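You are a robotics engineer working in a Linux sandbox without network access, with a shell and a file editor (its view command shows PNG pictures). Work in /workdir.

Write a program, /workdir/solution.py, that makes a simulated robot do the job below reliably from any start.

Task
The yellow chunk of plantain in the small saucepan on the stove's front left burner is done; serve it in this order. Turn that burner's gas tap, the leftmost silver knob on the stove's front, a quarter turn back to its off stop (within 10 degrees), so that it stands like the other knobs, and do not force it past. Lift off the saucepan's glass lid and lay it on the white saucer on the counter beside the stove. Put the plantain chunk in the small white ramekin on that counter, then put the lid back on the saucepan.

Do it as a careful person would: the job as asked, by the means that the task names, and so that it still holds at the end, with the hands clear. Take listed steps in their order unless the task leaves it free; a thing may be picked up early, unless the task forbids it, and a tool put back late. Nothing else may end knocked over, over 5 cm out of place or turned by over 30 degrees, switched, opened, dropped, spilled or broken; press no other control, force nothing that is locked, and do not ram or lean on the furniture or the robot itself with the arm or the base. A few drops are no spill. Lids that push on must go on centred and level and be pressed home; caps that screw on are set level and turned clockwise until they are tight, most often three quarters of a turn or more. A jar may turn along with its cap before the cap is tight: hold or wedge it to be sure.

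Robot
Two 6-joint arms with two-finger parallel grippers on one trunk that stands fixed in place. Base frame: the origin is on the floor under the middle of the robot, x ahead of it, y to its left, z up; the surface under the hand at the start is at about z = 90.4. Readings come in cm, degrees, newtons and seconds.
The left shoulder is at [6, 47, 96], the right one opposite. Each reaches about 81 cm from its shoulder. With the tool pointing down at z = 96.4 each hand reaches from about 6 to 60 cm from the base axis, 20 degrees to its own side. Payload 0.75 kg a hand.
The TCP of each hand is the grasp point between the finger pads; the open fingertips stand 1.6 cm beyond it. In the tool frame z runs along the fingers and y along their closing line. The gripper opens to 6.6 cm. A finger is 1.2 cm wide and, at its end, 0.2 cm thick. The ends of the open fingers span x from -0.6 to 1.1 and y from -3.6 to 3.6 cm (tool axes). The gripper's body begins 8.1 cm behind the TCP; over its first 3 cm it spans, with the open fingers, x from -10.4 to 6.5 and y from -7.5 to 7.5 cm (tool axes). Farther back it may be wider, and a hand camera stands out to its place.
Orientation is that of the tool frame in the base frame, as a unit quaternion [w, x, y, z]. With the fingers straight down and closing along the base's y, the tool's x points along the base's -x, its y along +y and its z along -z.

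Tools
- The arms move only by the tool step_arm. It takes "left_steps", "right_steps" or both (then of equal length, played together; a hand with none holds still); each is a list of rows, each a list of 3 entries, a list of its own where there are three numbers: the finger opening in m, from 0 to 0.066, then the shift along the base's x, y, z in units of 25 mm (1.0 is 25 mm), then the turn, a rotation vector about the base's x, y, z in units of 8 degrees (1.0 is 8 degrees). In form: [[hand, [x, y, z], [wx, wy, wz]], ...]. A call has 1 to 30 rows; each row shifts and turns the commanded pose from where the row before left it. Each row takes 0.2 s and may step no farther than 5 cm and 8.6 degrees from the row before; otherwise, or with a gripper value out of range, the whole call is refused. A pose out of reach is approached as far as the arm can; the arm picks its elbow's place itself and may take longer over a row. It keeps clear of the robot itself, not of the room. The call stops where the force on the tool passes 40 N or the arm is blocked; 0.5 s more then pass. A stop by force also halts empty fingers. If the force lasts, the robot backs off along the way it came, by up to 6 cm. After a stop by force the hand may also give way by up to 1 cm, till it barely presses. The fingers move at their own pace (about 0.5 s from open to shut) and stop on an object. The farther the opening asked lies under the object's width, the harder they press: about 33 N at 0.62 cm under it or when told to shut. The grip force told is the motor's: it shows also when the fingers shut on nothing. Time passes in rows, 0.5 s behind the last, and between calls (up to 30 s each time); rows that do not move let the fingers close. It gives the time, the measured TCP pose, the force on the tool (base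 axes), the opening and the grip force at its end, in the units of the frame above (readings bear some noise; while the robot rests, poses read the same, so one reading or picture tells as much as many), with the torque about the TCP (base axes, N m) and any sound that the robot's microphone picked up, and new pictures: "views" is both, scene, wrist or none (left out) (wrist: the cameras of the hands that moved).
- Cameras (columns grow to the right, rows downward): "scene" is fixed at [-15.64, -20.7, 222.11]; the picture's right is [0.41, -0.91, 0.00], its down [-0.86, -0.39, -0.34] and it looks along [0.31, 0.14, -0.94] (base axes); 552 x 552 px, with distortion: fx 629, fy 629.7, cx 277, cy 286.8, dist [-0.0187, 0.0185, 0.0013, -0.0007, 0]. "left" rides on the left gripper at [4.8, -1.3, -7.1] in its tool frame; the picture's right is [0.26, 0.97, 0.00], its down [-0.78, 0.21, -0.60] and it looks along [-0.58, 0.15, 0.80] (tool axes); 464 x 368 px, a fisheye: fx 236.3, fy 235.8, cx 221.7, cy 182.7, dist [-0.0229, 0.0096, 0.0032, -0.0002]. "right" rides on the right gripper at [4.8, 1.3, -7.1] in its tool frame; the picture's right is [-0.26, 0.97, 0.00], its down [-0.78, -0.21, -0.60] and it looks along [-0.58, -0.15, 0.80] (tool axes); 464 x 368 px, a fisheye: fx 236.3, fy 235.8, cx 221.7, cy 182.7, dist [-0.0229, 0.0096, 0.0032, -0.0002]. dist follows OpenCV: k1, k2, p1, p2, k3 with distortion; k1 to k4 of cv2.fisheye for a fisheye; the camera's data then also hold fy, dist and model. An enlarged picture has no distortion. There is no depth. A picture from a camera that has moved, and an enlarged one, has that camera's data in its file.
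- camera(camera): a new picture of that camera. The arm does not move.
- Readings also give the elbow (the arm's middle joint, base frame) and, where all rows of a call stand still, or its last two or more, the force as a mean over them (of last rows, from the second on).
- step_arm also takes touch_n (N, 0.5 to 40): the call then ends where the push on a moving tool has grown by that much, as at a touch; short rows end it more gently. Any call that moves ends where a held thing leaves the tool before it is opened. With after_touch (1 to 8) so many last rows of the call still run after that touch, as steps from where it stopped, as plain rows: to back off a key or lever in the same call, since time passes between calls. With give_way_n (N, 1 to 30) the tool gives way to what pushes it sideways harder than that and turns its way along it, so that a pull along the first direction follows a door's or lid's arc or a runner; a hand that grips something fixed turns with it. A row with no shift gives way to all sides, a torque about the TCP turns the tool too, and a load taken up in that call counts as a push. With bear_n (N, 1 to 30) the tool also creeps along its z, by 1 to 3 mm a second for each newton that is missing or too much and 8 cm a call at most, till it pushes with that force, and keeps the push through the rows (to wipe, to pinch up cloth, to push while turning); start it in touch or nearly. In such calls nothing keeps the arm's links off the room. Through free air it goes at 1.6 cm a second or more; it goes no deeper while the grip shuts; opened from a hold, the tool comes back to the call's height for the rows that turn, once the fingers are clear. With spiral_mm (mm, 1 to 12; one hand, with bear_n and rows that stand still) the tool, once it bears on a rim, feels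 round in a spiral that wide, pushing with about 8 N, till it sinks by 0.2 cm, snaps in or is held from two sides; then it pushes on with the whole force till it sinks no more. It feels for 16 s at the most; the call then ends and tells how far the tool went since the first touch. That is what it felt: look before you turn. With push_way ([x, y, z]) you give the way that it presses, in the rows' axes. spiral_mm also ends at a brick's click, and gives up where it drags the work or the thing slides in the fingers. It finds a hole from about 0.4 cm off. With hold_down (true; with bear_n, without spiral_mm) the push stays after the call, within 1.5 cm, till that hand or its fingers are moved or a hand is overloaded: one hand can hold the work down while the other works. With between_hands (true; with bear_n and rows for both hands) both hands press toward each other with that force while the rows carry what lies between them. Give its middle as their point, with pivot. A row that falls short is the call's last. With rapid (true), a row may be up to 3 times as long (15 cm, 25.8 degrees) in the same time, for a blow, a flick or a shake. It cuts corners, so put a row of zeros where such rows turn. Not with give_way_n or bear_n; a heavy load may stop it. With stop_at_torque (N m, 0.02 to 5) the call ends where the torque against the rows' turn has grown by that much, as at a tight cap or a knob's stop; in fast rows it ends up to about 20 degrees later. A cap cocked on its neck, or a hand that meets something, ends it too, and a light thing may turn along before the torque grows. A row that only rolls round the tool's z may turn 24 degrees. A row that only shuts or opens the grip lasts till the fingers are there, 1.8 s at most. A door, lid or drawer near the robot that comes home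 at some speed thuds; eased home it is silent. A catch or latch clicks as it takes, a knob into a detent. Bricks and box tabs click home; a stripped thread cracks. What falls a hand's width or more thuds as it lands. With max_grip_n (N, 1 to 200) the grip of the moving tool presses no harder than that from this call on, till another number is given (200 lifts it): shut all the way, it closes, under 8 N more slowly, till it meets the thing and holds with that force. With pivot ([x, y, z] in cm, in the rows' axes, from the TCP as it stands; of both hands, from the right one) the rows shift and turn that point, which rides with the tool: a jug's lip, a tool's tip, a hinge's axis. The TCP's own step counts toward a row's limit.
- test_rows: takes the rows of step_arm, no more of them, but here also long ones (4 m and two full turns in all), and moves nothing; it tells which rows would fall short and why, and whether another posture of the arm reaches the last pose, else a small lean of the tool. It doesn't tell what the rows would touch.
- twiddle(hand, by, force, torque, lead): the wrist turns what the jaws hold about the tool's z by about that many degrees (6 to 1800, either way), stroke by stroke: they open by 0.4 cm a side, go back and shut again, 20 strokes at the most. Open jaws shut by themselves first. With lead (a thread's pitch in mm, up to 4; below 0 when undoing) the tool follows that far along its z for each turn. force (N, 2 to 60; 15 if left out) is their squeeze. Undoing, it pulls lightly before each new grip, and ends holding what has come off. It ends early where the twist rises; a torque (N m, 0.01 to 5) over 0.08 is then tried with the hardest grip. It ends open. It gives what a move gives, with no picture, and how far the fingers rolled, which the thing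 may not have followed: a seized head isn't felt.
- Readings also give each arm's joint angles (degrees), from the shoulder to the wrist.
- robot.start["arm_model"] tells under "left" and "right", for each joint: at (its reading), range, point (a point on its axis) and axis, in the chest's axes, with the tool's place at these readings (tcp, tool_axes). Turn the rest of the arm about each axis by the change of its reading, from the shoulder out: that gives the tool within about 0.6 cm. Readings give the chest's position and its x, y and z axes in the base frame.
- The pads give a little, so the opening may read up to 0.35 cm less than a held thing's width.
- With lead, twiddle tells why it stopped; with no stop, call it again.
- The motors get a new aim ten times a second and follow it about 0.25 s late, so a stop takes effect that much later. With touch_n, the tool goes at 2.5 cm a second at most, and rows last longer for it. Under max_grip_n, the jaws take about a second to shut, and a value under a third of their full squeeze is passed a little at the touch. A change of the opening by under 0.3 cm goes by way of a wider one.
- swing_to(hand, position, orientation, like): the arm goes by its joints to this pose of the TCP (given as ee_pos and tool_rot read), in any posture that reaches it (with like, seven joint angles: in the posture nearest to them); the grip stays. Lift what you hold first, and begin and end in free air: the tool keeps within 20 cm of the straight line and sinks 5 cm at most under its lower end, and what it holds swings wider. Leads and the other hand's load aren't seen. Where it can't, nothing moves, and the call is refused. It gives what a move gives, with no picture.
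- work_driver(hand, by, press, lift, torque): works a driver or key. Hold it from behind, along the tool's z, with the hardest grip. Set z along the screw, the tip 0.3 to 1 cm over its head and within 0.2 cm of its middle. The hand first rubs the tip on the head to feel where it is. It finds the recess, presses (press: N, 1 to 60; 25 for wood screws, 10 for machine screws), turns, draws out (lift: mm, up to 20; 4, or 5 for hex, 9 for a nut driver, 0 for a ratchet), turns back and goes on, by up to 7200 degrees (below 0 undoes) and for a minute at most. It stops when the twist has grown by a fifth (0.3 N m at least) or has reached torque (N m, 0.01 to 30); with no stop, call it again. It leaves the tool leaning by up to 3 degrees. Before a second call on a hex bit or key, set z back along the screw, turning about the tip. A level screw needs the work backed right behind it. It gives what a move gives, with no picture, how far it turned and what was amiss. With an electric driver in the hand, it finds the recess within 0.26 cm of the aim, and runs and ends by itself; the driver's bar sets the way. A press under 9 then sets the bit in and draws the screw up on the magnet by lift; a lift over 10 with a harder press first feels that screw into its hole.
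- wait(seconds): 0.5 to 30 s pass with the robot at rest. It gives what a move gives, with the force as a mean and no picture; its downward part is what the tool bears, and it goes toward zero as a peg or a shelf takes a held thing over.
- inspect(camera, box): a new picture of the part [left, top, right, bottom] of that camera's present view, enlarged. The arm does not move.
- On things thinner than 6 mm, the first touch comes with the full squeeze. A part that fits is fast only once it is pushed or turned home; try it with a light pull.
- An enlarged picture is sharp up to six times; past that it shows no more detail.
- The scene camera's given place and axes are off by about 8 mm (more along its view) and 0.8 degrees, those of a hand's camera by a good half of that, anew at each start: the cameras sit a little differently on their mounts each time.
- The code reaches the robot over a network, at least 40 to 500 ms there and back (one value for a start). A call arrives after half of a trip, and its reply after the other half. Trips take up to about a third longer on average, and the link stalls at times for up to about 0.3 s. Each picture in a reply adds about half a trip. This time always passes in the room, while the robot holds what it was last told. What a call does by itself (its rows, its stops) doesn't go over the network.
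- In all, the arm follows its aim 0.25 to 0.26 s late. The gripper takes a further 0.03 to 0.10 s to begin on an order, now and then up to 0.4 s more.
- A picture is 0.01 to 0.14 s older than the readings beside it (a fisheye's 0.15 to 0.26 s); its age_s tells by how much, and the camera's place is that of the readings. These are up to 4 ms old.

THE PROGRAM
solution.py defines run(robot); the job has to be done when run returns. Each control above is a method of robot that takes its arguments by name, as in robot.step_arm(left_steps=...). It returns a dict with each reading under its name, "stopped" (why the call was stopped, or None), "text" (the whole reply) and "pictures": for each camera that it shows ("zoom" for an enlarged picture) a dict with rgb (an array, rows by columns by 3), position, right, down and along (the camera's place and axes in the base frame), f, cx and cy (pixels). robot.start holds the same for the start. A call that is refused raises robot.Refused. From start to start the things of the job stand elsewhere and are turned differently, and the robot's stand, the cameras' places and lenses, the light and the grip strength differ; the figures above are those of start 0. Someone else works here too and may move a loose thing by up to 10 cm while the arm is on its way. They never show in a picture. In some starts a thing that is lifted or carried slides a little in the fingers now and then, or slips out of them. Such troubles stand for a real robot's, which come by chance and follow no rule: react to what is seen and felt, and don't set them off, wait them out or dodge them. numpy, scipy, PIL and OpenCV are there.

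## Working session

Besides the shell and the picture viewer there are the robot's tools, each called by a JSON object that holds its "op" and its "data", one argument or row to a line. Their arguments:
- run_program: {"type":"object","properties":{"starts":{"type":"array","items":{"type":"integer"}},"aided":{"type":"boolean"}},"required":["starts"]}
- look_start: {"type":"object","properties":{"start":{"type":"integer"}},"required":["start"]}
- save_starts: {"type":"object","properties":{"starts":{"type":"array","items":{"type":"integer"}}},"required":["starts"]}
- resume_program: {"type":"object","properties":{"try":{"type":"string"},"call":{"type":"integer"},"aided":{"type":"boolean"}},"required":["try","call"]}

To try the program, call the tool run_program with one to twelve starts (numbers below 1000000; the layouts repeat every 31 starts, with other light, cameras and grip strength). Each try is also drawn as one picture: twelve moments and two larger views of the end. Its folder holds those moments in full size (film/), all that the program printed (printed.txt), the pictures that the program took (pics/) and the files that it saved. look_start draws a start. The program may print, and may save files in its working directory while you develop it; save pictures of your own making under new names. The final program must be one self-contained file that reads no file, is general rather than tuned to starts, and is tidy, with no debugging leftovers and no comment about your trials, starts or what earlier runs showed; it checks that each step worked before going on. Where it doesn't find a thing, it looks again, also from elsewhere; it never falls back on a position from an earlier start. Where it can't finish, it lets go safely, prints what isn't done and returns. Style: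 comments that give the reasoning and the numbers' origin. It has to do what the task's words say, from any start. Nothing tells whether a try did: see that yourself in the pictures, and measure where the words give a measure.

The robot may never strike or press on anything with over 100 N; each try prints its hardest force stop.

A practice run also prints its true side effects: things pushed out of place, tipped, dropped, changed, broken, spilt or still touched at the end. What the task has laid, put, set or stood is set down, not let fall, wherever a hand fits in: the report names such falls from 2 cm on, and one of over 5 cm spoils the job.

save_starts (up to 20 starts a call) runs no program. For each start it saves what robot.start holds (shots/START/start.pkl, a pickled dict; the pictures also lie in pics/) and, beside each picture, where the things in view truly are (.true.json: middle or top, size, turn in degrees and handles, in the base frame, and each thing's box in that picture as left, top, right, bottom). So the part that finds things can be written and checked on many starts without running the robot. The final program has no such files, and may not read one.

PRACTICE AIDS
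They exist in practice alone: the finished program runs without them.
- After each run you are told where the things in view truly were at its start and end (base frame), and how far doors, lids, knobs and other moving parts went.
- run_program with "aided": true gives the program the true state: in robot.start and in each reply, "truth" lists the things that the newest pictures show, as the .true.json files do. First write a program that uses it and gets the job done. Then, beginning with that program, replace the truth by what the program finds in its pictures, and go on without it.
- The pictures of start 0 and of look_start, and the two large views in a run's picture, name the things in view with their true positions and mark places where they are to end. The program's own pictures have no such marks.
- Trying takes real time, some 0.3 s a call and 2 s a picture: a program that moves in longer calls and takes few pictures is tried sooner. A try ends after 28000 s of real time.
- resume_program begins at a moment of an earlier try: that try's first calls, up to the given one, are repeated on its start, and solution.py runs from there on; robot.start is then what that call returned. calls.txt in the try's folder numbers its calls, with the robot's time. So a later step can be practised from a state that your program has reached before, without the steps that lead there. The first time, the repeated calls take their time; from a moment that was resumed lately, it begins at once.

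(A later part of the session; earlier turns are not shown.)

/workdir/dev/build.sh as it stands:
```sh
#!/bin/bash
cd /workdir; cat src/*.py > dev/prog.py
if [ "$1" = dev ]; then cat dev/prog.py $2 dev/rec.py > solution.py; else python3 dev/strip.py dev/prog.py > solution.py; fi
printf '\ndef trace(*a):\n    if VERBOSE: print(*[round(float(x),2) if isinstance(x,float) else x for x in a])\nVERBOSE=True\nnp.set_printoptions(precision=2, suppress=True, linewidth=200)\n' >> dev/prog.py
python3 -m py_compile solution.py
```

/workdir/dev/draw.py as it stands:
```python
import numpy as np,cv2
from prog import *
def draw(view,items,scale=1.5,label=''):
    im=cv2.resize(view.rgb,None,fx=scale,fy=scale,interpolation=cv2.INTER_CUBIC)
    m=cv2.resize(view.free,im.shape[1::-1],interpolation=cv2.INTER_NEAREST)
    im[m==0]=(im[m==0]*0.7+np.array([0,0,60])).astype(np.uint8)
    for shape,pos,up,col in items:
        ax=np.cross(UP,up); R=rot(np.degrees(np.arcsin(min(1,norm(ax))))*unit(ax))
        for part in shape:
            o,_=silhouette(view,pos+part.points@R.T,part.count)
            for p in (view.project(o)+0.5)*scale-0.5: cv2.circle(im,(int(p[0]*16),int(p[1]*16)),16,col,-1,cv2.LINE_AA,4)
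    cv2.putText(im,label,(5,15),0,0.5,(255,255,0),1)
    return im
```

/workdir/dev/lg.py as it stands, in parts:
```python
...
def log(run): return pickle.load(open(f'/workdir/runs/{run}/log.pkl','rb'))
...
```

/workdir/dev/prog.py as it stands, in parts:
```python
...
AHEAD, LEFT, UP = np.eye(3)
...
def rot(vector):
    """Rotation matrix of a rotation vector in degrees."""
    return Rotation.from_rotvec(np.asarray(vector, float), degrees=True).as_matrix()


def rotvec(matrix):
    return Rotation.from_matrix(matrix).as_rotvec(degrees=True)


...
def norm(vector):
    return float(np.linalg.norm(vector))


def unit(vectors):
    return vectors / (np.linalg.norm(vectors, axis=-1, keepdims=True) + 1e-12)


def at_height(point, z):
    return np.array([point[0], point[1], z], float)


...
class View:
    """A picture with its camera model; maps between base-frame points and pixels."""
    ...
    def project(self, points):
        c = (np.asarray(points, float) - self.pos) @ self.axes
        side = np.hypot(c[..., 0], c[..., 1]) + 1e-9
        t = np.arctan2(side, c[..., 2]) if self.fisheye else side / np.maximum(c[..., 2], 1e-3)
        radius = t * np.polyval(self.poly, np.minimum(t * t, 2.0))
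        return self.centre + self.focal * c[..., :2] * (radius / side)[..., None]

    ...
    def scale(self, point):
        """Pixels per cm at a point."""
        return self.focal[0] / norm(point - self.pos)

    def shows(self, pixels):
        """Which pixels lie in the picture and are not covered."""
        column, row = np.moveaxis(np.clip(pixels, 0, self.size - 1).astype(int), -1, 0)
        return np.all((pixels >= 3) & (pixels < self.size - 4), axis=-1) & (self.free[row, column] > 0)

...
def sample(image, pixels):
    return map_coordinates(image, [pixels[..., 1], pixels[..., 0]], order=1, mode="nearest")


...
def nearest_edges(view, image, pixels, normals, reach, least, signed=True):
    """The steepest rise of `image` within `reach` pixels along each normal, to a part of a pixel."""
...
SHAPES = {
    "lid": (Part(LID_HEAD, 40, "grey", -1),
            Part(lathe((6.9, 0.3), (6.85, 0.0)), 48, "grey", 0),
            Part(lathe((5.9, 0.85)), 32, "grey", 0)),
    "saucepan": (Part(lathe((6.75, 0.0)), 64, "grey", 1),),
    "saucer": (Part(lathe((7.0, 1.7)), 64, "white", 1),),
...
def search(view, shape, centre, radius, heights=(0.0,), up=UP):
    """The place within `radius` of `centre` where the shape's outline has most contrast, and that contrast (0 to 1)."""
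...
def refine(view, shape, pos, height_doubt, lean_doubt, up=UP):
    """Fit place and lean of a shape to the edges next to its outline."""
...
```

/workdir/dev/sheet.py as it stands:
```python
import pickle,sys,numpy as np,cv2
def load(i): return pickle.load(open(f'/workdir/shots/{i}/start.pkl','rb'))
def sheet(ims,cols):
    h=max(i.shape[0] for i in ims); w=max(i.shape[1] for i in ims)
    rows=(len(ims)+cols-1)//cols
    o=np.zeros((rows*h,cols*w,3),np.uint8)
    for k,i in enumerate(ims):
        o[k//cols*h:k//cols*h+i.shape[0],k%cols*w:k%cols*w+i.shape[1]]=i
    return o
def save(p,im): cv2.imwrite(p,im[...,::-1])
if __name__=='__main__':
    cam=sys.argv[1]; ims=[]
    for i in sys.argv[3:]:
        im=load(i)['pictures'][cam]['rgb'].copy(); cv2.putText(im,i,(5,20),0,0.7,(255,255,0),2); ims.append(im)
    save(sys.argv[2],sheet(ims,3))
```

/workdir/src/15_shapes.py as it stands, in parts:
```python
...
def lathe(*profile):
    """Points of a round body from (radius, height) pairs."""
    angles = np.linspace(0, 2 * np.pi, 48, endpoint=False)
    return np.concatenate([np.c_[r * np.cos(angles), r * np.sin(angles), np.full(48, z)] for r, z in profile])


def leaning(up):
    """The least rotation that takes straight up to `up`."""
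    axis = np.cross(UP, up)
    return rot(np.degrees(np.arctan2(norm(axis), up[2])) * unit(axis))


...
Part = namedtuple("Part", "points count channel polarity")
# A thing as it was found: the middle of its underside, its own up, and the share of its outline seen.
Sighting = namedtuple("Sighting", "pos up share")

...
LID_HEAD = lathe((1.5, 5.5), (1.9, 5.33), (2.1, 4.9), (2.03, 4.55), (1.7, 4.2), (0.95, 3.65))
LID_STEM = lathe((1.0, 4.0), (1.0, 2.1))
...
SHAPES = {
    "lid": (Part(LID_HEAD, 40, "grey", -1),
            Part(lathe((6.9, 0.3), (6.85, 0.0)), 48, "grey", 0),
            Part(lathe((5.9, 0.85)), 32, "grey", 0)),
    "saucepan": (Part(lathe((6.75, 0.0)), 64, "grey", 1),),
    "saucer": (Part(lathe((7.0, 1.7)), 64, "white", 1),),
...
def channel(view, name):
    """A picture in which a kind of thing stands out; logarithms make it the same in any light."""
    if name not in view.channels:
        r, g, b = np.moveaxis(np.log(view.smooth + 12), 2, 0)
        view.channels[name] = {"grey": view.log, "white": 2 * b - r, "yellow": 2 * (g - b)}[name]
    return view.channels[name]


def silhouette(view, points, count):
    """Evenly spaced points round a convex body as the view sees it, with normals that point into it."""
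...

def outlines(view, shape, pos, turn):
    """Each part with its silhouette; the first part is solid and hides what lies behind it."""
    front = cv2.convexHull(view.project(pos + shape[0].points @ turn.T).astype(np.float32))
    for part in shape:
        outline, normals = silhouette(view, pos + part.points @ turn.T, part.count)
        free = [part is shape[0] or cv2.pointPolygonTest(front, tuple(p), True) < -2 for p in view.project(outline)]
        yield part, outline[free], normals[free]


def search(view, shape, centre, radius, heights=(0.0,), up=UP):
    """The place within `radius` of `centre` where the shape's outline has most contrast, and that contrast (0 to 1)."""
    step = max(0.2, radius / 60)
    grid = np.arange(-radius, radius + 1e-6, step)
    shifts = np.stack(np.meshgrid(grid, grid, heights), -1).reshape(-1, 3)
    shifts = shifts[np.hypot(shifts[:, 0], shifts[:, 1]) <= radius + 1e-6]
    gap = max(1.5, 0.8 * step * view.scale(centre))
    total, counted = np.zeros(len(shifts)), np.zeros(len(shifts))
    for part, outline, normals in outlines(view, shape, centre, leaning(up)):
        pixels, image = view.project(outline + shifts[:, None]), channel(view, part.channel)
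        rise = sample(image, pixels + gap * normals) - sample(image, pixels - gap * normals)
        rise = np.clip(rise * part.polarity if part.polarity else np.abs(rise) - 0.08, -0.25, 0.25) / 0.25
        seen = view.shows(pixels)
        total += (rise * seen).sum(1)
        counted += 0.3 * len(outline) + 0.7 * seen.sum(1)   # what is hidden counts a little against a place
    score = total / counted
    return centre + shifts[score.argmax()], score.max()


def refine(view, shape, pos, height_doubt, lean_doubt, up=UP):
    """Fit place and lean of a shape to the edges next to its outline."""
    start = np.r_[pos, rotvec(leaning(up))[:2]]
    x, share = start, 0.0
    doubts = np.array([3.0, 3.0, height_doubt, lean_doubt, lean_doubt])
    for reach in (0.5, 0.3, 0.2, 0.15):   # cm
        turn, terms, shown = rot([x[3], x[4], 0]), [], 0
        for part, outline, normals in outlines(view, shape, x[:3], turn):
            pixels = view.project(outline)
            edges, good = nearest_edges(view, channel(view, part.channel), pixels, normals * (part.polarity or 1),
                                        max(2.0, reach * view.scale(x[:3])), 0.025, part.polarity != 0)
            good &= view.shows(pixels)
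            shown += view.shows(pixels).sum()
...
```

```bash
cd /workdir; python3 dev/lg.py rows 009_start0 96 118; python3 dev/lg.py rows 009_start10 92 104; python3 - <<'E'
import sys; sys.path.insert(0,'dev')
from lg import *
L=log('009_start0')
for i in (101,102,58,28): print(i,L[i][2]['text'][:700].replace('\n',' | ')); print()
L=log('009_start10')
for i in (97,98): print(i,L[i][2]['text'][:500].replace('\n',' | ')); print()
E
cat runs/009_start0/printed.txt | tail; ls runs/009_start0 runs/009_start0/film
```

```text
96 r pick>close_in d [ 1.33  1.27 -3.53] w0 p [54.58, -3.67, 96.37] F [-23.5, -21.5, -5.5] g 6.61 0.0 
97 r pick>grip d [0. 0. 0.] w0 p [54.69, -3.45, 96.42] F [11.1, 8.3, 8.2] g 3.86 32.8 
99 r pick d [0. 0. 3.] w0 p [54.65, -3.5, 99.16] F [-26.3, -24.7, -10.5] g 3.86 32.9 
101 r place>go d [0.   0.   8.84] w0 p [54.69, -3.46, 102.03] F [-16.5, -14.9, -6.7] g 3.86 32.7 
102 r place>go d [-15.78 -29.32   5.97] w19 p [39.31, -32.53, 108.41] F [13.0, 7.0, 2.6] g 3.86 33.2 
103 r place>go d [-0.4  -0.25  2.54] w1 p [38.81, -32.89, 110.34] F [-0.4, 1.8, -10.0] g 3.86 33.0 
104 r place>go d [0.1  0.11 0.61] w1 p [38.89, -32.85, 110.95] F [0.7, -0.6, -10.8] g 3.86 32.7 
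106 r place>go d [ 2.32  1.06 -2.5 ] w0 p [40.88, -31.92, 110.02] F [0.0, 0.9, 6.9] g 3.86 32.9 
107 r place>go d [ 0.33  0.13 -1.57] w2 p [41.32, -31.8, 108.45] F [0.4, -0.4, 3.9] g 3.86 33.2 
109 r place>go d [ 2.18  1.   -1.5 ] w0 p [43.07, -30.95, 106.26] F [-12.5, -6.2, -6.5] g 3.86 32.8 
110 r place>go d [0.43 0.15 0.69] w1 p [43.64, -30.65, 106.98] F [-12.0, -5.2, -9.1] g 3.86 32.9 
112 r place>go d [-0.14 -0.15 -0.83] w0 p [43.72, -30.64, 106.47] F [3.4, 1.8, 6.5] g 3.86 33.1 
113 r place>go d [-0.22 -0.16 -0.32] w1 p [43.66, -30.87, 106.14] F [5.9, 3.6, 4.7] g 3.86 33.7 
114 r place d [0. 0. 0.] w0 p [43.7, -30.84, 105.98] F [7.8, 4.0, 8.6] g 3.86 33.0 
115 r place d [0. 0. 0.] w0 p [43.68, -30.85, 105.97] F [8.2, 3.8, 7.8] g 3.86 33.2 
117 r place>grip d [0. 0. 0.] w0 p [43.69, -30.85, 105.99] F [-2.2, -1.0, -0.1] g 6.59 0.0 
118 r place d [-3.6  -1.57  6.97] w0 p [40.23, -32.31, 111.64] F [1.3, 1.3, -9.4] g 6.59 0.1 
92 r pick>close_in d [ 0.    0.   -0.35] w0 p [54.89, -12.79, 96.92] F [3.8, 3.3, 7.1] g 6.59 0.1 
93 r pick>grip d [0. 0. 0.] w0 p [54.99, -12.84, 96.74] F [-10.0, -7.1, 1.6] g 4.12 23.3 
95 r pick d [0. 0. 3.] w0 p [54.82, -12.93, 98.9] F [-25.5, -16.6, -10.8] g 4.12 23.0 
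97 r place>go d [0.  0.  9.1] w0 p [54.92, -12.88, 102.82] F [-8.4, -5.4, -1.9] g 4.06 22.9 
98 r place>go d [-16.21 -24.35   5.18] w18 p [39.05, -36.77, 108.0] F [14.5, 6.2, 3.5] g 4.06 22.6 
99 r place>go d [-0.34 -0.46  2.95] w1 p [38.53, -37.56, 110.55] F [1.2, 0.7, -10.7] g 4.06 22.4 
100 r place>go d [0.18 0.33 0.4 ] w1 p [38.62, -37.39, 110.89] F [1.5, -1.2, -7.9] g 4.06 23.1 
102 r place>go d [ 2.48  0.87 -2.44] w1 p [40.79, -36.53, 109.78] F [-6.4, -2.6, -2.0] g 4.06 23.1 
103 r place>go d [ 0.31  0.01 -1.33] w2 p [41.11, -36.38, 108.72] F [0.6, 1.0, 5.8] g 4.06 22.2 
101 time: 139.1 | left_ee_pos: [30.05, 46.99, 116.75] | left_tool_rot: [-0.003, -0.001, 1.0, -0.001] | left_wrist_force: [0.7, -0.4, 0.6] | left_moment: [0.0, 0.02, -0.01] | left_grip_width: 6.6 | left_grasp_force: 0.0 | left_joint angles: [-0.1, -18.7, 0.0, 88.5, 0.1, 110.6, 0.0] | left_elbow: [2.05, 47.0, 126.27] | right_ee_pos: [54.69, -3.46, 102.03] | right_tool_rot: [0.233, -0.346, 0.904, 0.089] | right_wrist_force: [-16.5, -14.9, -6.7] | right_moment: [0.2, -0.28, 0.0] | right_grip_width: 3.86 | right_grasp_force: 32.7 | right_joint angles: [41.8, 52.1, 0.0, 18.7, 0.0, 80.3, -0.2] | right_elbow: [26.47, -28.78, 109.81] | right hand out of reach, approached as far as the arm can: row 3 (row 3: the arm is stretched; short by

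102 time: 144.8 | left_ee_pos: [30.05, 46.99, 116.75] | left_tool_rot: [-0.003, -0.001, 1.0, -0.001] | left_wrist_force: [-1.1, 0.4, 0.0] | left_moment: [0.02, 0.03, 0.04] | left_grip_width: 6.6 | left_grasp_force: 0.1 | left_joint angles: [-0.1, -18.7, 0.0, 88.5, 0.1, 110.6, 0.0] | left_elbow: [2.05, 47.0, 126.27] | right_ee_pos: [39.31, -32.53, 108.41] | right_tool_rot: [0.24, -0.197, 0.949, 0.05] | right_wrist_force: [13.0, 7.0, 2.6] | right_moment: [0.08, -0.41, 0.01] | right_grip_width: 3.86 | right_grasp_force: 33.2 | right_joint angles: [23.5, -17.1, 0.0, 108.0, -0.1, 60.8, 0.1] | right_elbow: [2.96, -48.05, 126.54] | right joints allow a turn about the tool's z of: [170.0, -170.0] | chest position: [0.0, -0.01, 96.02] | ches

58 time: 73.1 | left_ee_pos: [30.05, 46.99, 116.75] | left_tool_rot: [-0.003, -0.001, 1.0, -0.001] | left_wrist_force: [0.5, 1.0, 0.0] | left_mean force: [0.19, -0.11, -0.36] | left_moment: [-0.02, 0.02, 0.02] | left_grip_width: 6.6 | left_grasp_force: 0.1 | left_joint angles: [-0.1, -18.7, 0.0, 88.5, 0.1, 110.6, 0.0] | left_elbow: [2.05, 47.0, 126.27] | right_ee_pos: [54.79, -3.39, 96.09] | right_tool_rot: [0.238, -0.347, 0.903, 0.087] | right_wrist_force: [22.2, 21.2, 11.7] | right_mean force: [14.45, 12.37, 7.47] | right_moment: [-0.52, 0.25, -0.02] | right_grip_width: 3.77 | right_grasp_force: 32.8 | right_joint angles: [41.9, 45.9, 0.0, 42.3, -0.5, 62.6, 0.0] | right_elbow: [24.94, -29.67, 112.32] | right joints allow a turn a

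28 time: 34.9 | left_ee_pos: [30.05, 47.0, 116.75] | left_tool_rot: [-0.003, -0.001, 1.0, -0.001] | left_wrist_force: [0.1, -0.3, -0.3] | left_mean force: [-0.02, -0.1, 0.01] | left_moment: [-0.01, -0.02, 0.03] | left_grip_width: 6.6 | left_grasp_force: 0.2 | left_joint angles: [-0.1, -18.7, 0.0, 88.5, 0.1, 110.6, 0.0] | left_elbow: [2.05, 47.0, 126.27] | right_ee_pos: [36.85, -1.43, 100.97] | right_tool_rot: [0.223, -0.452, 0.855, 0.118] | right_wrist_force: [0.8, 0.5, 9.4] | right_mean force: [1.1, 0.79, 9.63] | right_moment: [0.58, -0.37, 0.07] | right_grip_width: 4.16 | right_grasp_force: 32.4 | right_joint angles: [55.9, 19.3, 0.0, 78.3, -0.1, 53.1, 0.2] | right_elbow: [14.79, -34.35, 122.42] | right joints allow a turn about 

97 time: 117.5 | left_ee_pos: [29.98, 47.05, 115.84] | left_tool_rot: [-0.003, 0.0, 1.0, 0.002] | left_wrist_force: [0.5, -0.1, -0.2] | left_moment: [0.01, 0.02, 0.0] | left_grip_width: 6.59 | left_grasp_force: 0.1 | left_joint angles: [0.0, -19.4, 0.0, 90.8, -0.2, 108.9, -0.1] | left_elbow: [1.69, 47.08, 125.93] | right_ee_pos: [54.92, -12.88, 102.82] | right_tool_rot: [0.121, -0.298, 0.946, 0.039] | right_wrist_force: [-8.4, -5.4, -1.9] | right_moment: [0.14, -0.33, -0.03] | right_grip_width: 4.06 | right_grasp_force: 22.9 | 

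98 time: 122.5 | left_ee_pos: [29.98, 47.05, 115.84] | left_tool_rot: [-0.002, 0.0, 1.0, 0.002] | left_wrist_force: [-0.1, -0.4, 0.1] | left_moment: [0.0, 0.01, 0.01] | left_grip_width: 6.59 | left_grasp_force: 0.0 | left_joint angles: [0.0, -19.4, 0.0, 90.8, -0.2, 108.9, -0.1] | left_elbow: [1.69, 47.08, 125.93] | right_ee_pos: [39.05, -36.77, 108.0] | right_tool_rot: [0.117, -0.145, 0.982, 0.02] | right_wrist_force: [14.5, 6.2, 3.5] | right_moment: [0.31, -0.39, 0.02] | right_grip_width: 4.06 | right_grasp_force: 22.6 | right

runs/009_start0:
calls.txt
film
film.png
log.pkl
pics
printed.txt
solution.py
trace.txt
views.pkl

runs/009_start0/film:
00_0s.png
01_11s.png
02_28s.png
03_39s.png
04_54s.png
05_66s.png
06_85s.png
07_101s.png
08_121s.png
09_137s.png
10_162s.png
11_169s.png
```

View /workdir/runs/009_start10/film.png

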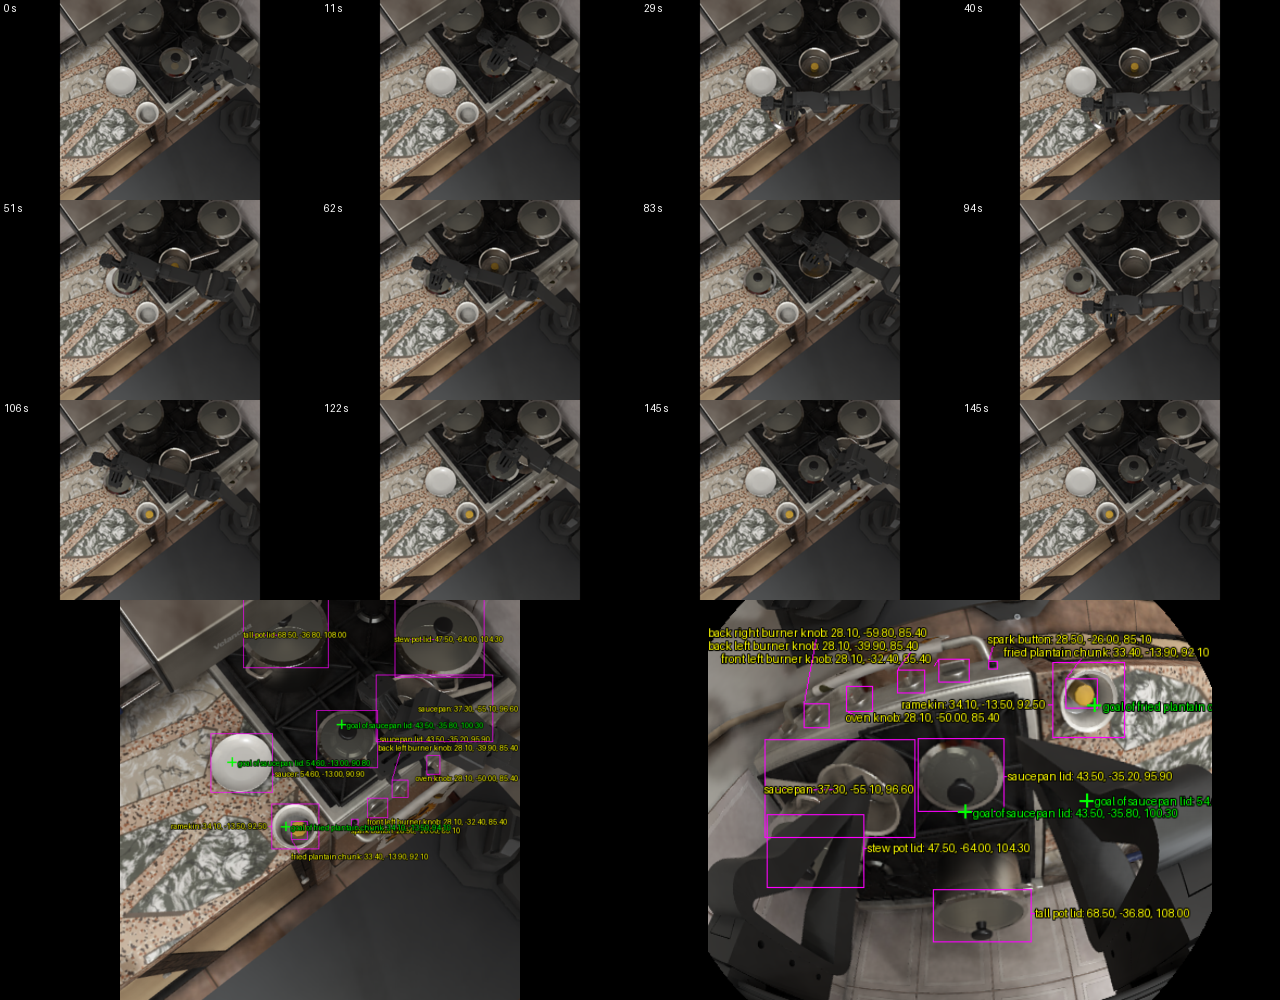

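```bash
cd /workdir; cat > dev/rv.py <<'E'
import sys,pickle; sys.path.insert(0,'/workdir/dev')
from prog import *
import prog
from draw import draw
from sheet import sheet,save
def views(run):
    L=pickle.load(open(f'/workdir/runs/{run}/log.pkl','rb')); V={}
    for i,d in pickle.load(open(f'/workdir/runs/{run}/views.pkl','rb')):
        pics=L[i][2].get('pictures') or {}
        if i==0 or len(pics)!=1: continue
        v=View(list(pics.values())[0]); v.__dict__.update(d); V[i]=v
    return L,V
def true(L,i,name):
    for j in range(i,-1,-1):
        for t in L[j][2].get('truth') or []:
            if t['name']==name: return at_height(t['centre'],t['foot_top_z'][0])
E
cat > dev/t1.py <<'E'
from rv import *
L,V=views('009_start0'); ims=[]
for i,name,g in [(5,'lid',[43.6,-30.6,100.6]),(8,'lid',[43.6,-30.6,100.6]),(11,'lid',[43.6,-30.6,100.6]),(18,'ramekin',[36.8,-1.3,90]),(21,'ramekin',[36.8,-1.3,90]),(51,'saucer',[54.6,-3.6,90]),(54,'saucer',[54.6,-3.6,90]),(67,'saucepan',[43.5,-30.6,100.4]),(69,'saucepan',[43.5,-30.6,100.4]),(73,'plantain',[44,-30.4,93.6]),(81,'ramekin',[36.8,-1.3,90]),(86,'ramekin',[36.8,-1.3,90])]:
    v=V[i]; p,s=search(v,SHAPES[name],np.array(g),3,(-1,-.5,0,.5,1)); f=refine(v,SHAPES[name],p,1,3)
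    ims.append(draw(v,[(SHAPES[name],f.pos,f.up,(0,255,0))],1.3,f'{i} {name} {f.pos}')[:340])
save('/workdir/dev/a.png',sheet(ims,3))
E
cd dev; python3 t1.py
```

```text
(no output)
```

View /workdir/dev/a.png

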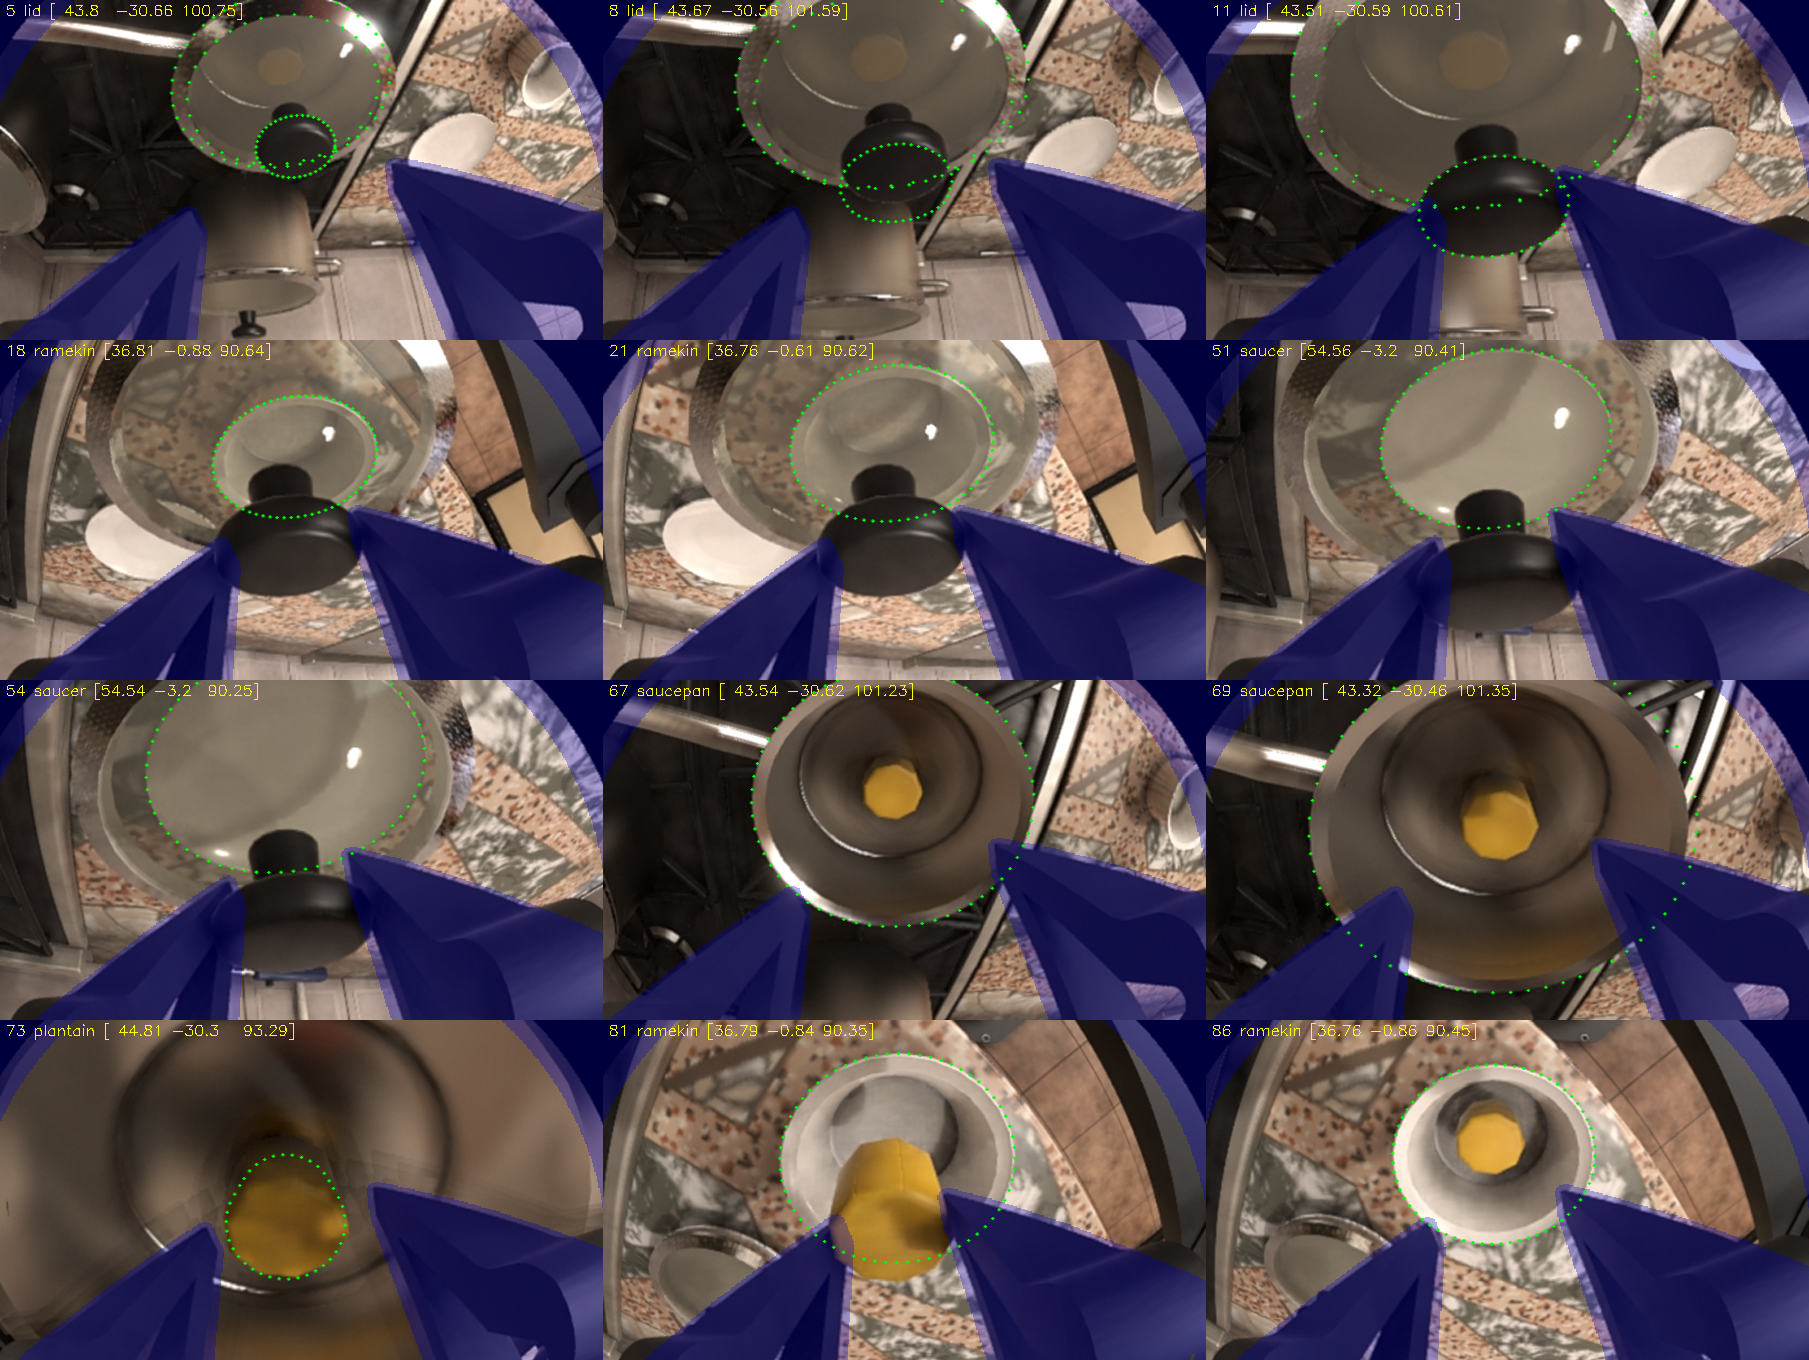

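```bash
cd /workdir; python3 - <<'E'
s=open('src/15_shapes.py').read()
a=s.index('def outlines')
s=s[:a]+'''def outlines(view, shape, pos, turn):
    """Each part with its silhouette, less what the shape's black parts hide or run into."""
    black = [(part, cv2.convexHull(view.project(pos + part.points @ turn.T).astype(np.float32)))
             for part in shape if part.polarity < 0]
    for part in shape:
        outline, normals = silhouette(view, pos + part.points @ turn.T, part.count)
        free = [all(other is part or cv2.pointPolygonTest(hull, tuple(pixel), True) < -2 for other, hull in black)
                for pixel in view.project(outline)]
        yield part, outline[free], normals[free]


def contrast(view, shape, pos, up, shifts, blur):
    """How well the shape's outline shows (up to 1) at each of the shifted places, to within `blur` cm."""
    gap = max(1.5, blur * view.scale(pos))
    total, counted = np.zeros(len(shifts)), np.zeros(len(shifts))
    for part, outline, normals in outlines(view, shape, pos, leaning(up)):
        pixels, image = view.project(outline + shifts[:, None]), channel(view, part.channel)
        rise = sample(image, pixels + gap * normals) - sample(image, pixels - gap * normals)
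        rise = np.clip(rise * part.polarity if part.polarity else np.abs(rise) - 0.04, -0.2, 0.2) / 0.2
        seen = view.shows(pixels)
        total += (rise * seen).sum(1)
        counted += 0.3 * len(outline) + 0.7 * seen.sum(1)   # what is hidden counts a little against a place
    return total / counted


def refine(view, shape, pos, up, prior, doubts):
    """Fit place and lean of a shape to the edges next to its outline."""
    x = np.r_[pos, rotvec(leaning(up))[:2]]
    for reach in (0.5, 0.3, 0.2, 0.15):   # cm
        turn, terms = rot([x[3], x[4], 0]), []
        for part, outline, normals in outlines(view, shape, x[:3], turn):
            pixels = view.project(outline)
            edges, good = nearest_edges(view, channel(view, part.channel), pixels, normals * (part.polarity or 1),
                                        max(2.0, reach * view.scale(x[:3])), 0.015, part.polarity != 0)
            terms.append(np.c_[(outline - x[:3]) @ turn, edges, normals][good & view.shows(pixels)])
        terms = np.concatenate(terms)
        tolerance = max(0.8, 0.06 * view.scale(x[:3]))   # pixels; the models are good to 0.06 cm

        def misfit(y):
            pixels = view.project(y[:3] + terms[:, :3] @ rot([y[3], y[4], 0]).T)
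            return np.r_[((pixels - terms[:, 3:5]) * terms[:, 5:]).sum(1) / tolerance, (y - prior) / doubts]

        x = least_squares(misfit, x, loss="cauchy", max_nfev=15).x
    return x[:3], rot([x[3], x[4], 0]) @ UP


def spot(view, name, guess, radius, height_doubt=1.0, lean_doubt=3.0, up=UP):
    """The best match of a thing within `radius` of `guess`: a coarse search, then a fit of its five best places."""
    shape, step = SHAPES[name], max(0.2, radius / 60)
    grid = np.arange(-radius, radius + 1e-6, step)
    heights = np.arange(-round(height_doubt / 0.5), round(height_doubt / 0.5) + 1) * 0.5
    shifts = np.stack(np.meshgrid(grid, grid, heights), -1).reshape(-1, 3)
    shifts = shifts[np.hypot(shifts[:, 0], shifts[:, 1]) <= radius + 1e-6]
    scores = contrast(view, shape, guess, up, shifts, step)
    prior = np.r_[guess, rotvec(leaning(up))[:2]]
    doubts = np.array([radius, radius, height_doubt, lean_doubt, lean_doubt])
    found = []
    for _ in range(5):
        shift = shifts[scores.argmax()]
        scores[np.linalg.norm(shifts - shift, axis=1) < 0.65] = -1
        pos, its_up = refine(view, shape, guess + shift, up, prior, doubts)
        found.append(Sighting(pos, its_up, contrast(view, shape, pos, its_up, np.zeros((1, 3)), 0.1)[0]))
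    return max(found, key=lambda sighting: sighting.score)


'''
s=s.replace('''and the share of its outline seen.
Sighting = namedtuple("Sighting", "pos up share")''','''and how well its outline shows.
Sighting = namedtuple("Sighting", "pos up score")''')
s=s.replace('''Part(LID_HEAD, 40, "grey", -1),
''','''Part(LID_HEAD, 40, "grey", -1),
            Part(LID_STEM, 24, "grey", -1),
''')
s=s.replace('"saucepan": (Part(lathe((6.75, 0.0)), 64, "grey", 1),),','"saucepan": (Part(lathe((6.8, 0.0)), 64, "grey", 0),),')
open('src/15_shapes.py','w').write(s)
s=open('dev/draw.py').read()
s=s.replace('''        ax=np.cross(UP,up); R=rot(np.degrees(np.arcsin(min(1,norm(ax))))*unit(ax))
        for part in shape:
            o,_=silhouette(view,pos+part.points@R.T,part.count)
''','''        for part,o,_ in outlines(view,shape,pos,leaning(up)):
''')
open('dev/draw.py','w').write(s)
E
dev/build.sh dev; cat > dev/t1.py <<'E'
from rv import *
import time
for run in ('009_start0','009_start10'):
    L,V=views(run)
    for i,v in V.items():
        who=L[i][3]
        if L[i][0]!='camera' or v.tcp is None or not('pick' in who or 'place' in who): continue
        g=true(L,i,'saucepan lid'); t=time.time()
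        f=spot(v,'lid',g,2.0); w=L[i][2]['right_grip_width']
        print(run,i,who[:5],'w',w,'true',g,'err',f.pos-g,'inhand',f.pos-v.tcp,'lean',np.degrees(f.up[:2]),'%.2f'%f.score,'%.2fs'%(time.time()-t))
E
cd dev; python3 t1.py
```

```text
Traceback (most recent call last):
  File "/workdir/dev/t1.py", line 9, in <module>
    f=spot(v,'lid',g,2.0); w=L[i][2]['right_grip_width']
                             ~~~~~~~^^^^^^^^^^^^^^^^^^^^
KeyError: 'right_grip_width'
```

```bash
cd /workdir/dev; sed -i "s/; w=L\[i\]\[2\]\['right_grip_width'\]/; w=width(L,i)/" t1.py; cat >> rv.py <<'E'
def width(L,i,side='right'):
    for j in range(i,-1,-1):
        if side+'_grip_width' in L[j][2]: return L[j][2][side+'_grip_width']
E
python3 t1.py
```

```text
009_start0 5 pick> w 6.61 true [ 43.5 -30.8 100.3] err [0.16 0.19 0.96] inhand [  4.13   1.93 -11.55] lean [-4.02 -1.4 ] 0.68 0.17s
009_start0 8 pick> w 6.61 true [ 43.5 -30.8 100.3] err [0.36 0.1  0.24] inhand [ 1.82  0.68 -8.87] lean [-2.    1.37] 0.62 0.16s
009_start0 11 pick> w 4.16 true [ 43.5 -30.7 100.3] err [0.06 0.13 0.28] inhand [-0.04 -0.05 -5.58] lean [-1.18 -0.29] 0.58 0.16s
009_start0 13 pick> w 4.16 true [ 43.3 -30.8 102.2] err [-0.04  0.16  0.43] inhand [-0.16 -0.09 -5.58] lean [-0.03 -0.03] 0.54 0.16s
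009_start0 18 place w 4.16 true [34.2 -5.9 98.9] err [-0.16  0.43  0.42] inhand [-0.05 -0.02 -5.57] lean [-0.5  -1.47] 0.65 0.17s
009_start0 21 place w 4.16 true [35.7 -3.6 96.7] err [0.05 0.46 0.43] inhand [ 0.19  0.   -5.63] lean [-2.67  0.17] 0.63 0.18s
009_start0 23 place w 4.16 true [36.9 -1.9 95.1] err [0.02 0.39 0.33] inhand [ 0.15 -0.04 -5.64] lean [-2.4   1.23] 0.61 0.18s
009_start0 30 place w 4.16 true [36.9 -1.9 95. ] err [0.08 0.89 0.25] inhand [ 0.16  0.47 -5.71] lean [-1.13 -5.64] 0.57 0.16s
009_start0 33 place w 6.57 true [36.8 -2.1 95. ] err [0.02 0.59 0.37] inhand [ 2.32  3.34 -9.01] lean [-0.89 -1.39] 0.76 0.15s
009_start0 36 pick> w 6.57 true [36.8 -2.1 95. ] err [0.01 0.64 0.35] inhand [  2.49   3.45 -12.43] lean [ 0.28 -0.77] 0.76 0.15s
009_start0 39 pick> w 6.57 true [36.8 -2.1 95. ] err [-0.09  0.56  0.38] inhand [ 1.02  1.48 -8.06] lean [ 0.04 -1.54] 0.70 0.16s
009_start0 43 pick> w 3.77 true [37.  -2.3 95. ] err [0.01 0.44 0.28] inhand [ 0.05 -0.18 -4.43] lean [-1.73  1.79] 0.59 0.17s
009_start0 45 pick> w 3.77 true [37.  -2.3 97.1] err [-0.16  0.43  0.44] inhand [-0.16 -0.21 -4.39] lean [ 0.21 -0.15] 0.61 0.16s
009_start0 51 place w 3.77 true [50.8 -7.3 97.4] err [0.05 0.31 0.69] inhand [-0.05 -0.09 -4.19] lean [-3.49 -1.13] 0.52 0.18s
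009_start0 54 place w 3.77 true [52.7 -5.8 95. ] err [0.01 0.43 0.92] inhand [-0.08 -0.05 -4.05] lean [-4.9  -3.37] 0.50 0.18s
009_start0 56 place w 3.77 true [54.6 -4.1 93.1] err [-0.09  0.36  0.98] inhand [-0.23 -0.09 -3.89] lean [-5.18 -3.66] 0.55 0.16s
009_start0 60 place w 3.77 true [54.6 -3.9 91.3] err [-0.16  0.26  0.43] inhand [-0.33 -0.25 -4.36] lean [ 0.95 -0.27] 0.54 0.17s
009_start0 63 place w 6.59 true [54.5 -3.9 91.1] err [0.2  0.4  0.57] inhand [ 2.62  2.12 -9.75] lean [-0.47  1.42] 0.71 0.15s
009_start0 92 pick> w 6.61 true [54.5 -3.9 91.1] err [0.16 0.63 0.59] inhand [  3.33   2.97 -12.66] lean [ 1.5  -0.79] 0.70 0.15s
009_start0 95 pick> w 6.61 true [54.5 -3.9 91.1] err [0.04 0.35 0.62] inhand [ 1.38  1.26 -8.2 ] lean [0.44 0.86] 0.70 0.16s
009_start0 98 pick> w 3.86 true [54.7 -3.9 91.2] err [-0.2   0.32  0.5 ] inhand [-0.19 -0.13 -4.72] lean [1.12 0.11] 0.58 0.16s
009_start0 100 pick> w 3.86 true [54.6 -3.9 93.9] err [-0.03  0.25  0.93] inhand [-0.08 -0.15 -4.33] lean [-4.1  -1.92] 0.47 0.16s
009_start0 105 place w 3.86 true [ 38.8 -33.1 105.8] err [0.19 0.32 0.37] inhand [ 0.1   0.07 -4.78] lean [-2.08 -3.16] 0.50 0.16s
009_start0 108 place w 3.86 true [ 41.2 -32.  103.2] err [0.02 0.07 0.5 ] inhand [-0.1  -0.13 -4.75] lean [0.78 1.97] 0.54 0.17s
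009_start0 111 place w 3.86 true [ 43.6 -30.9 101.7] err [0.02 0.04 0.51] inhand [-0.02 -0.21 -4.77] lean [0.67 3.46] 0.53 0.17s
009_start0 116 place w 3.86 true [ 43.6 -31.1 100.8] err [0.06 0.13 0.68] inhand [-0.02 -0.12 -4.49] lean [-3.19  1.4 ] 0.51 0.16s
009_start0 119 place w 6.59 true [ 43.6 -31.1 100.9] err [0.3  0.28 0.25] inhand [  3.67   1.49 -10.49] lean [-0.68 -1.01] 0.67 0.15s
009_start10 5 pick> w 6.59 true [ 43.5 -35.8 100.3] err [-0.66  0.13  0.43] inhand [  1.38   0.78 -13.05] lean [-0.38 -0.01] 0.79 0.16s
009_start10 7 pick> w 6.59 true [ 43.5 -35.8 100.3] err [-0.35 -0.17 -0.25] inhand [ 0.97  0.1  -9.42] lean [1.85 1.41] 0.73 0.16s
009_start10 10 pick> w 3.97 true [ 43.4 -35.4 100.3] err [-0.33 -0.19  0.32] inhand [ 0.14  0.18 -4.43] lean [-0.15 -0.64] 0.64 0.19s
009_start10 12 pick> w 3.97 true [ 43.2 -35.5 102.5] err [-0.31 -0.13 -0.01] inhand [ 0.12  0.12 -4.89] lean [4.77 1.27] 0.58 0.18s
009_start10 16 place w 3.97 true [ 31.2 -16.4 100.5] err [-0.05 -0.63  0.02] inhand [ 0.13  0.22 -4.86] lean [1.73 1.48] 0.68 0.15s
009_start10 18 place w 3.97 true [ 32.5 -14.7  97.6] err [-0.04 -0.68 -0.08] inhand [ 0.08  0.2  -4.89] lean [2.56 2.97] 0.66 0.16s
009_start10 20 place w 3.97 true [ 34.1 -12.7  96.1] err [-0.03 -0.73  0.02] inhand [ 0.03  0.18 -4.89] lean [3.17 2.68] 0.68 0.16s
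009_start10 25 place w 3.97 true [ 34.4 -12.5  95. ] err [ 0.01 -0.78 -0.07] inhand [ 0.07  0.18 -4.87] lean [2.88 2.21] 0.66 0.16s
009_start10 28 place w 6.58 true [ 34.4 -12.5  95. ] err [-0.16 -0.82 -0.23] inhand [  1.02   1.48 -10.74] lean [1.95 3.02] 0.71 0.15s
009_start10 31 pick> w 6.58 true [ 34.4 -12.5  95. ] err [-0.52 -0.67  0.27] inhand [  1.08   1.7  -13.11] lean [ 1.25 -2.37] 0.78 0.16s
009_start10 34 pick> w 6.58 true [ 34.4 -12.5  95. ] err [-0.22 -0.85 -0.14] inhand [ 1.06  0.63 -9.21] lean [2.61 2.73] 0.74 0.17s
009_start10 37 pick> w 3.92 true [ 34.1 -12.3  95. ] err [ 0.02 -0.75 -0.07] inhand [ 0.07  0.23 -4.52] lean [3.16 1.81] 0.67 0.17s
009_start10 39 pick> w 3.92 true [ 34.1 -12.6  96.5] err [ 0.01 -0.8   0.14] inhand [ 0.12  0.13 -4.55] lean [2.48 3.47] 0.66 0.19s
009_start10 44 place w 3.92 true [ 51.  -15.3  97.5] err [-0.15 -0.56 -0.07] inhand [ 0.1   0.18 -4.51] lean [4.55 2.58] 0.66 0.18s
009_start10 47 place w 3.92 true [ 52.9 -13.9  95.2] err [-0.04 -0.57  0.03] inhand [ 0.18  0.24 -4.53] lean [2.85 0.13] 0.69 0.15s
009_start10 49 place w 3.92 true [ 54.9 -12.3  93.5] err [-0.05 -0.51  0.09] inhand [ 0.16  0.26 -4.5 ] lean [ 2.88 -0.26] 0.68 0.15s
009_start10 53 place w 3.92 true [ 55.  -12.1  91.4] err [ 0.04 -0.57  0.11] inhand [ 0.22  0.3  -4.5 ] lean [ 2.16 -0.6 ] 0.61 0.15s
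009_start10 56 place w 6.61 true [ 55.  -12.4  90.6] err [-0.15 -0.42  0.51] inhand [  1.42   1.13 -10.41] lean [ 1.99 -2.01] 0.69 0.15s
009_start10 85 pick> w 6.59 true [ 55.  -12.4  90.6] err [-0.3  -0.49  0.37] inhand [  1.63   1.21 -13.43] lean [ 2.46 -1.26] 0.71 0.15s
009_start10 90 pick> w 6.59 true [ 55.  -12.4  90.6] err [-0.11 -0.41  0.61] inhand [ 0.93  0.71 -8.49] lean [ 1.98 -2.98] 0.69 0.16s
009_start10 94 pick> w 4.12 true [ 54.8 -12.1  90.5] err [-0.02 -0.32  0.86] inhand [-0.21  0.42 -5.38] lean [ 2.35 -5.61] 0.62 0.16s
009_start10 96 pick> w 4.12 true [ 54.6 -12.3  92.8] err [ 0.13 -0.41  0.64] inhand [-0.09  0.22 -5.46] lean [ 1.11 -2.77] 0.61 0.17s
009_start10 101 place w 4.06 true [ 38.7 -37.1 104.7] err [-0.04 -0.04  0.73] inhand [ 0.04  0.25 -5.46] lean [-0.53 -2.67] 0.70 0.15s
009_start10 104 place w 4.06 true [ 41.2 -36.1 102.3] err [-0.    0.06  0.98] inhand [ 0.09  0.34 -5.44] lean [-0.99 -3.93] 0.68 0.15s
009_start10 107 place w 4.06 true [ 43.8 -35.4 100.7] err [-0.05 -0.06  0.77] inhand [ 0.05  0.28 -5.45] lean [-0.71 -3.02] 0.73 0.15s
009_start10 114 place w 4.06 true [ 43.6 -35.5  98.2] err [-0.03 -0.09  0.71] inhand [ 0.08  0.22 -5.5 ] lean [-0.84 -2.44] 0.70 0.16s
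009_start10 117 place w 6.58 true [ 43.5 -35.2  93.2] err [-0.85  0.24  0.69] inhand [  0.71   1.32 -17.51] lean [ 0.52 -0.36] 0.84 0.15s
```

```bash
cd /workdir/dev; cat > t2.py <<'E'
from rv import *
ims=[]
for run,i in (('009_start0',5),('009_start0',54),('009_start10',7),('009_start10',104)):
    L,V=views(run); v=V[i]; g=true(L,i,'saucepan lid'); f=spot(v,'lid',g,2.0)
    im=draw(v,[(SHAPES['lid'],f.pos,f.up,(0,255,0))],2.4,'')
    im=np.clip(255*(im/255.)**0.7,0,255).astype(np.uint8)
    ims.append(im[:500,130:1000])
save('/workdir/dev/a.png',sheet(ims,2))
E
python3 t2.py
```

```text
(no output)
```

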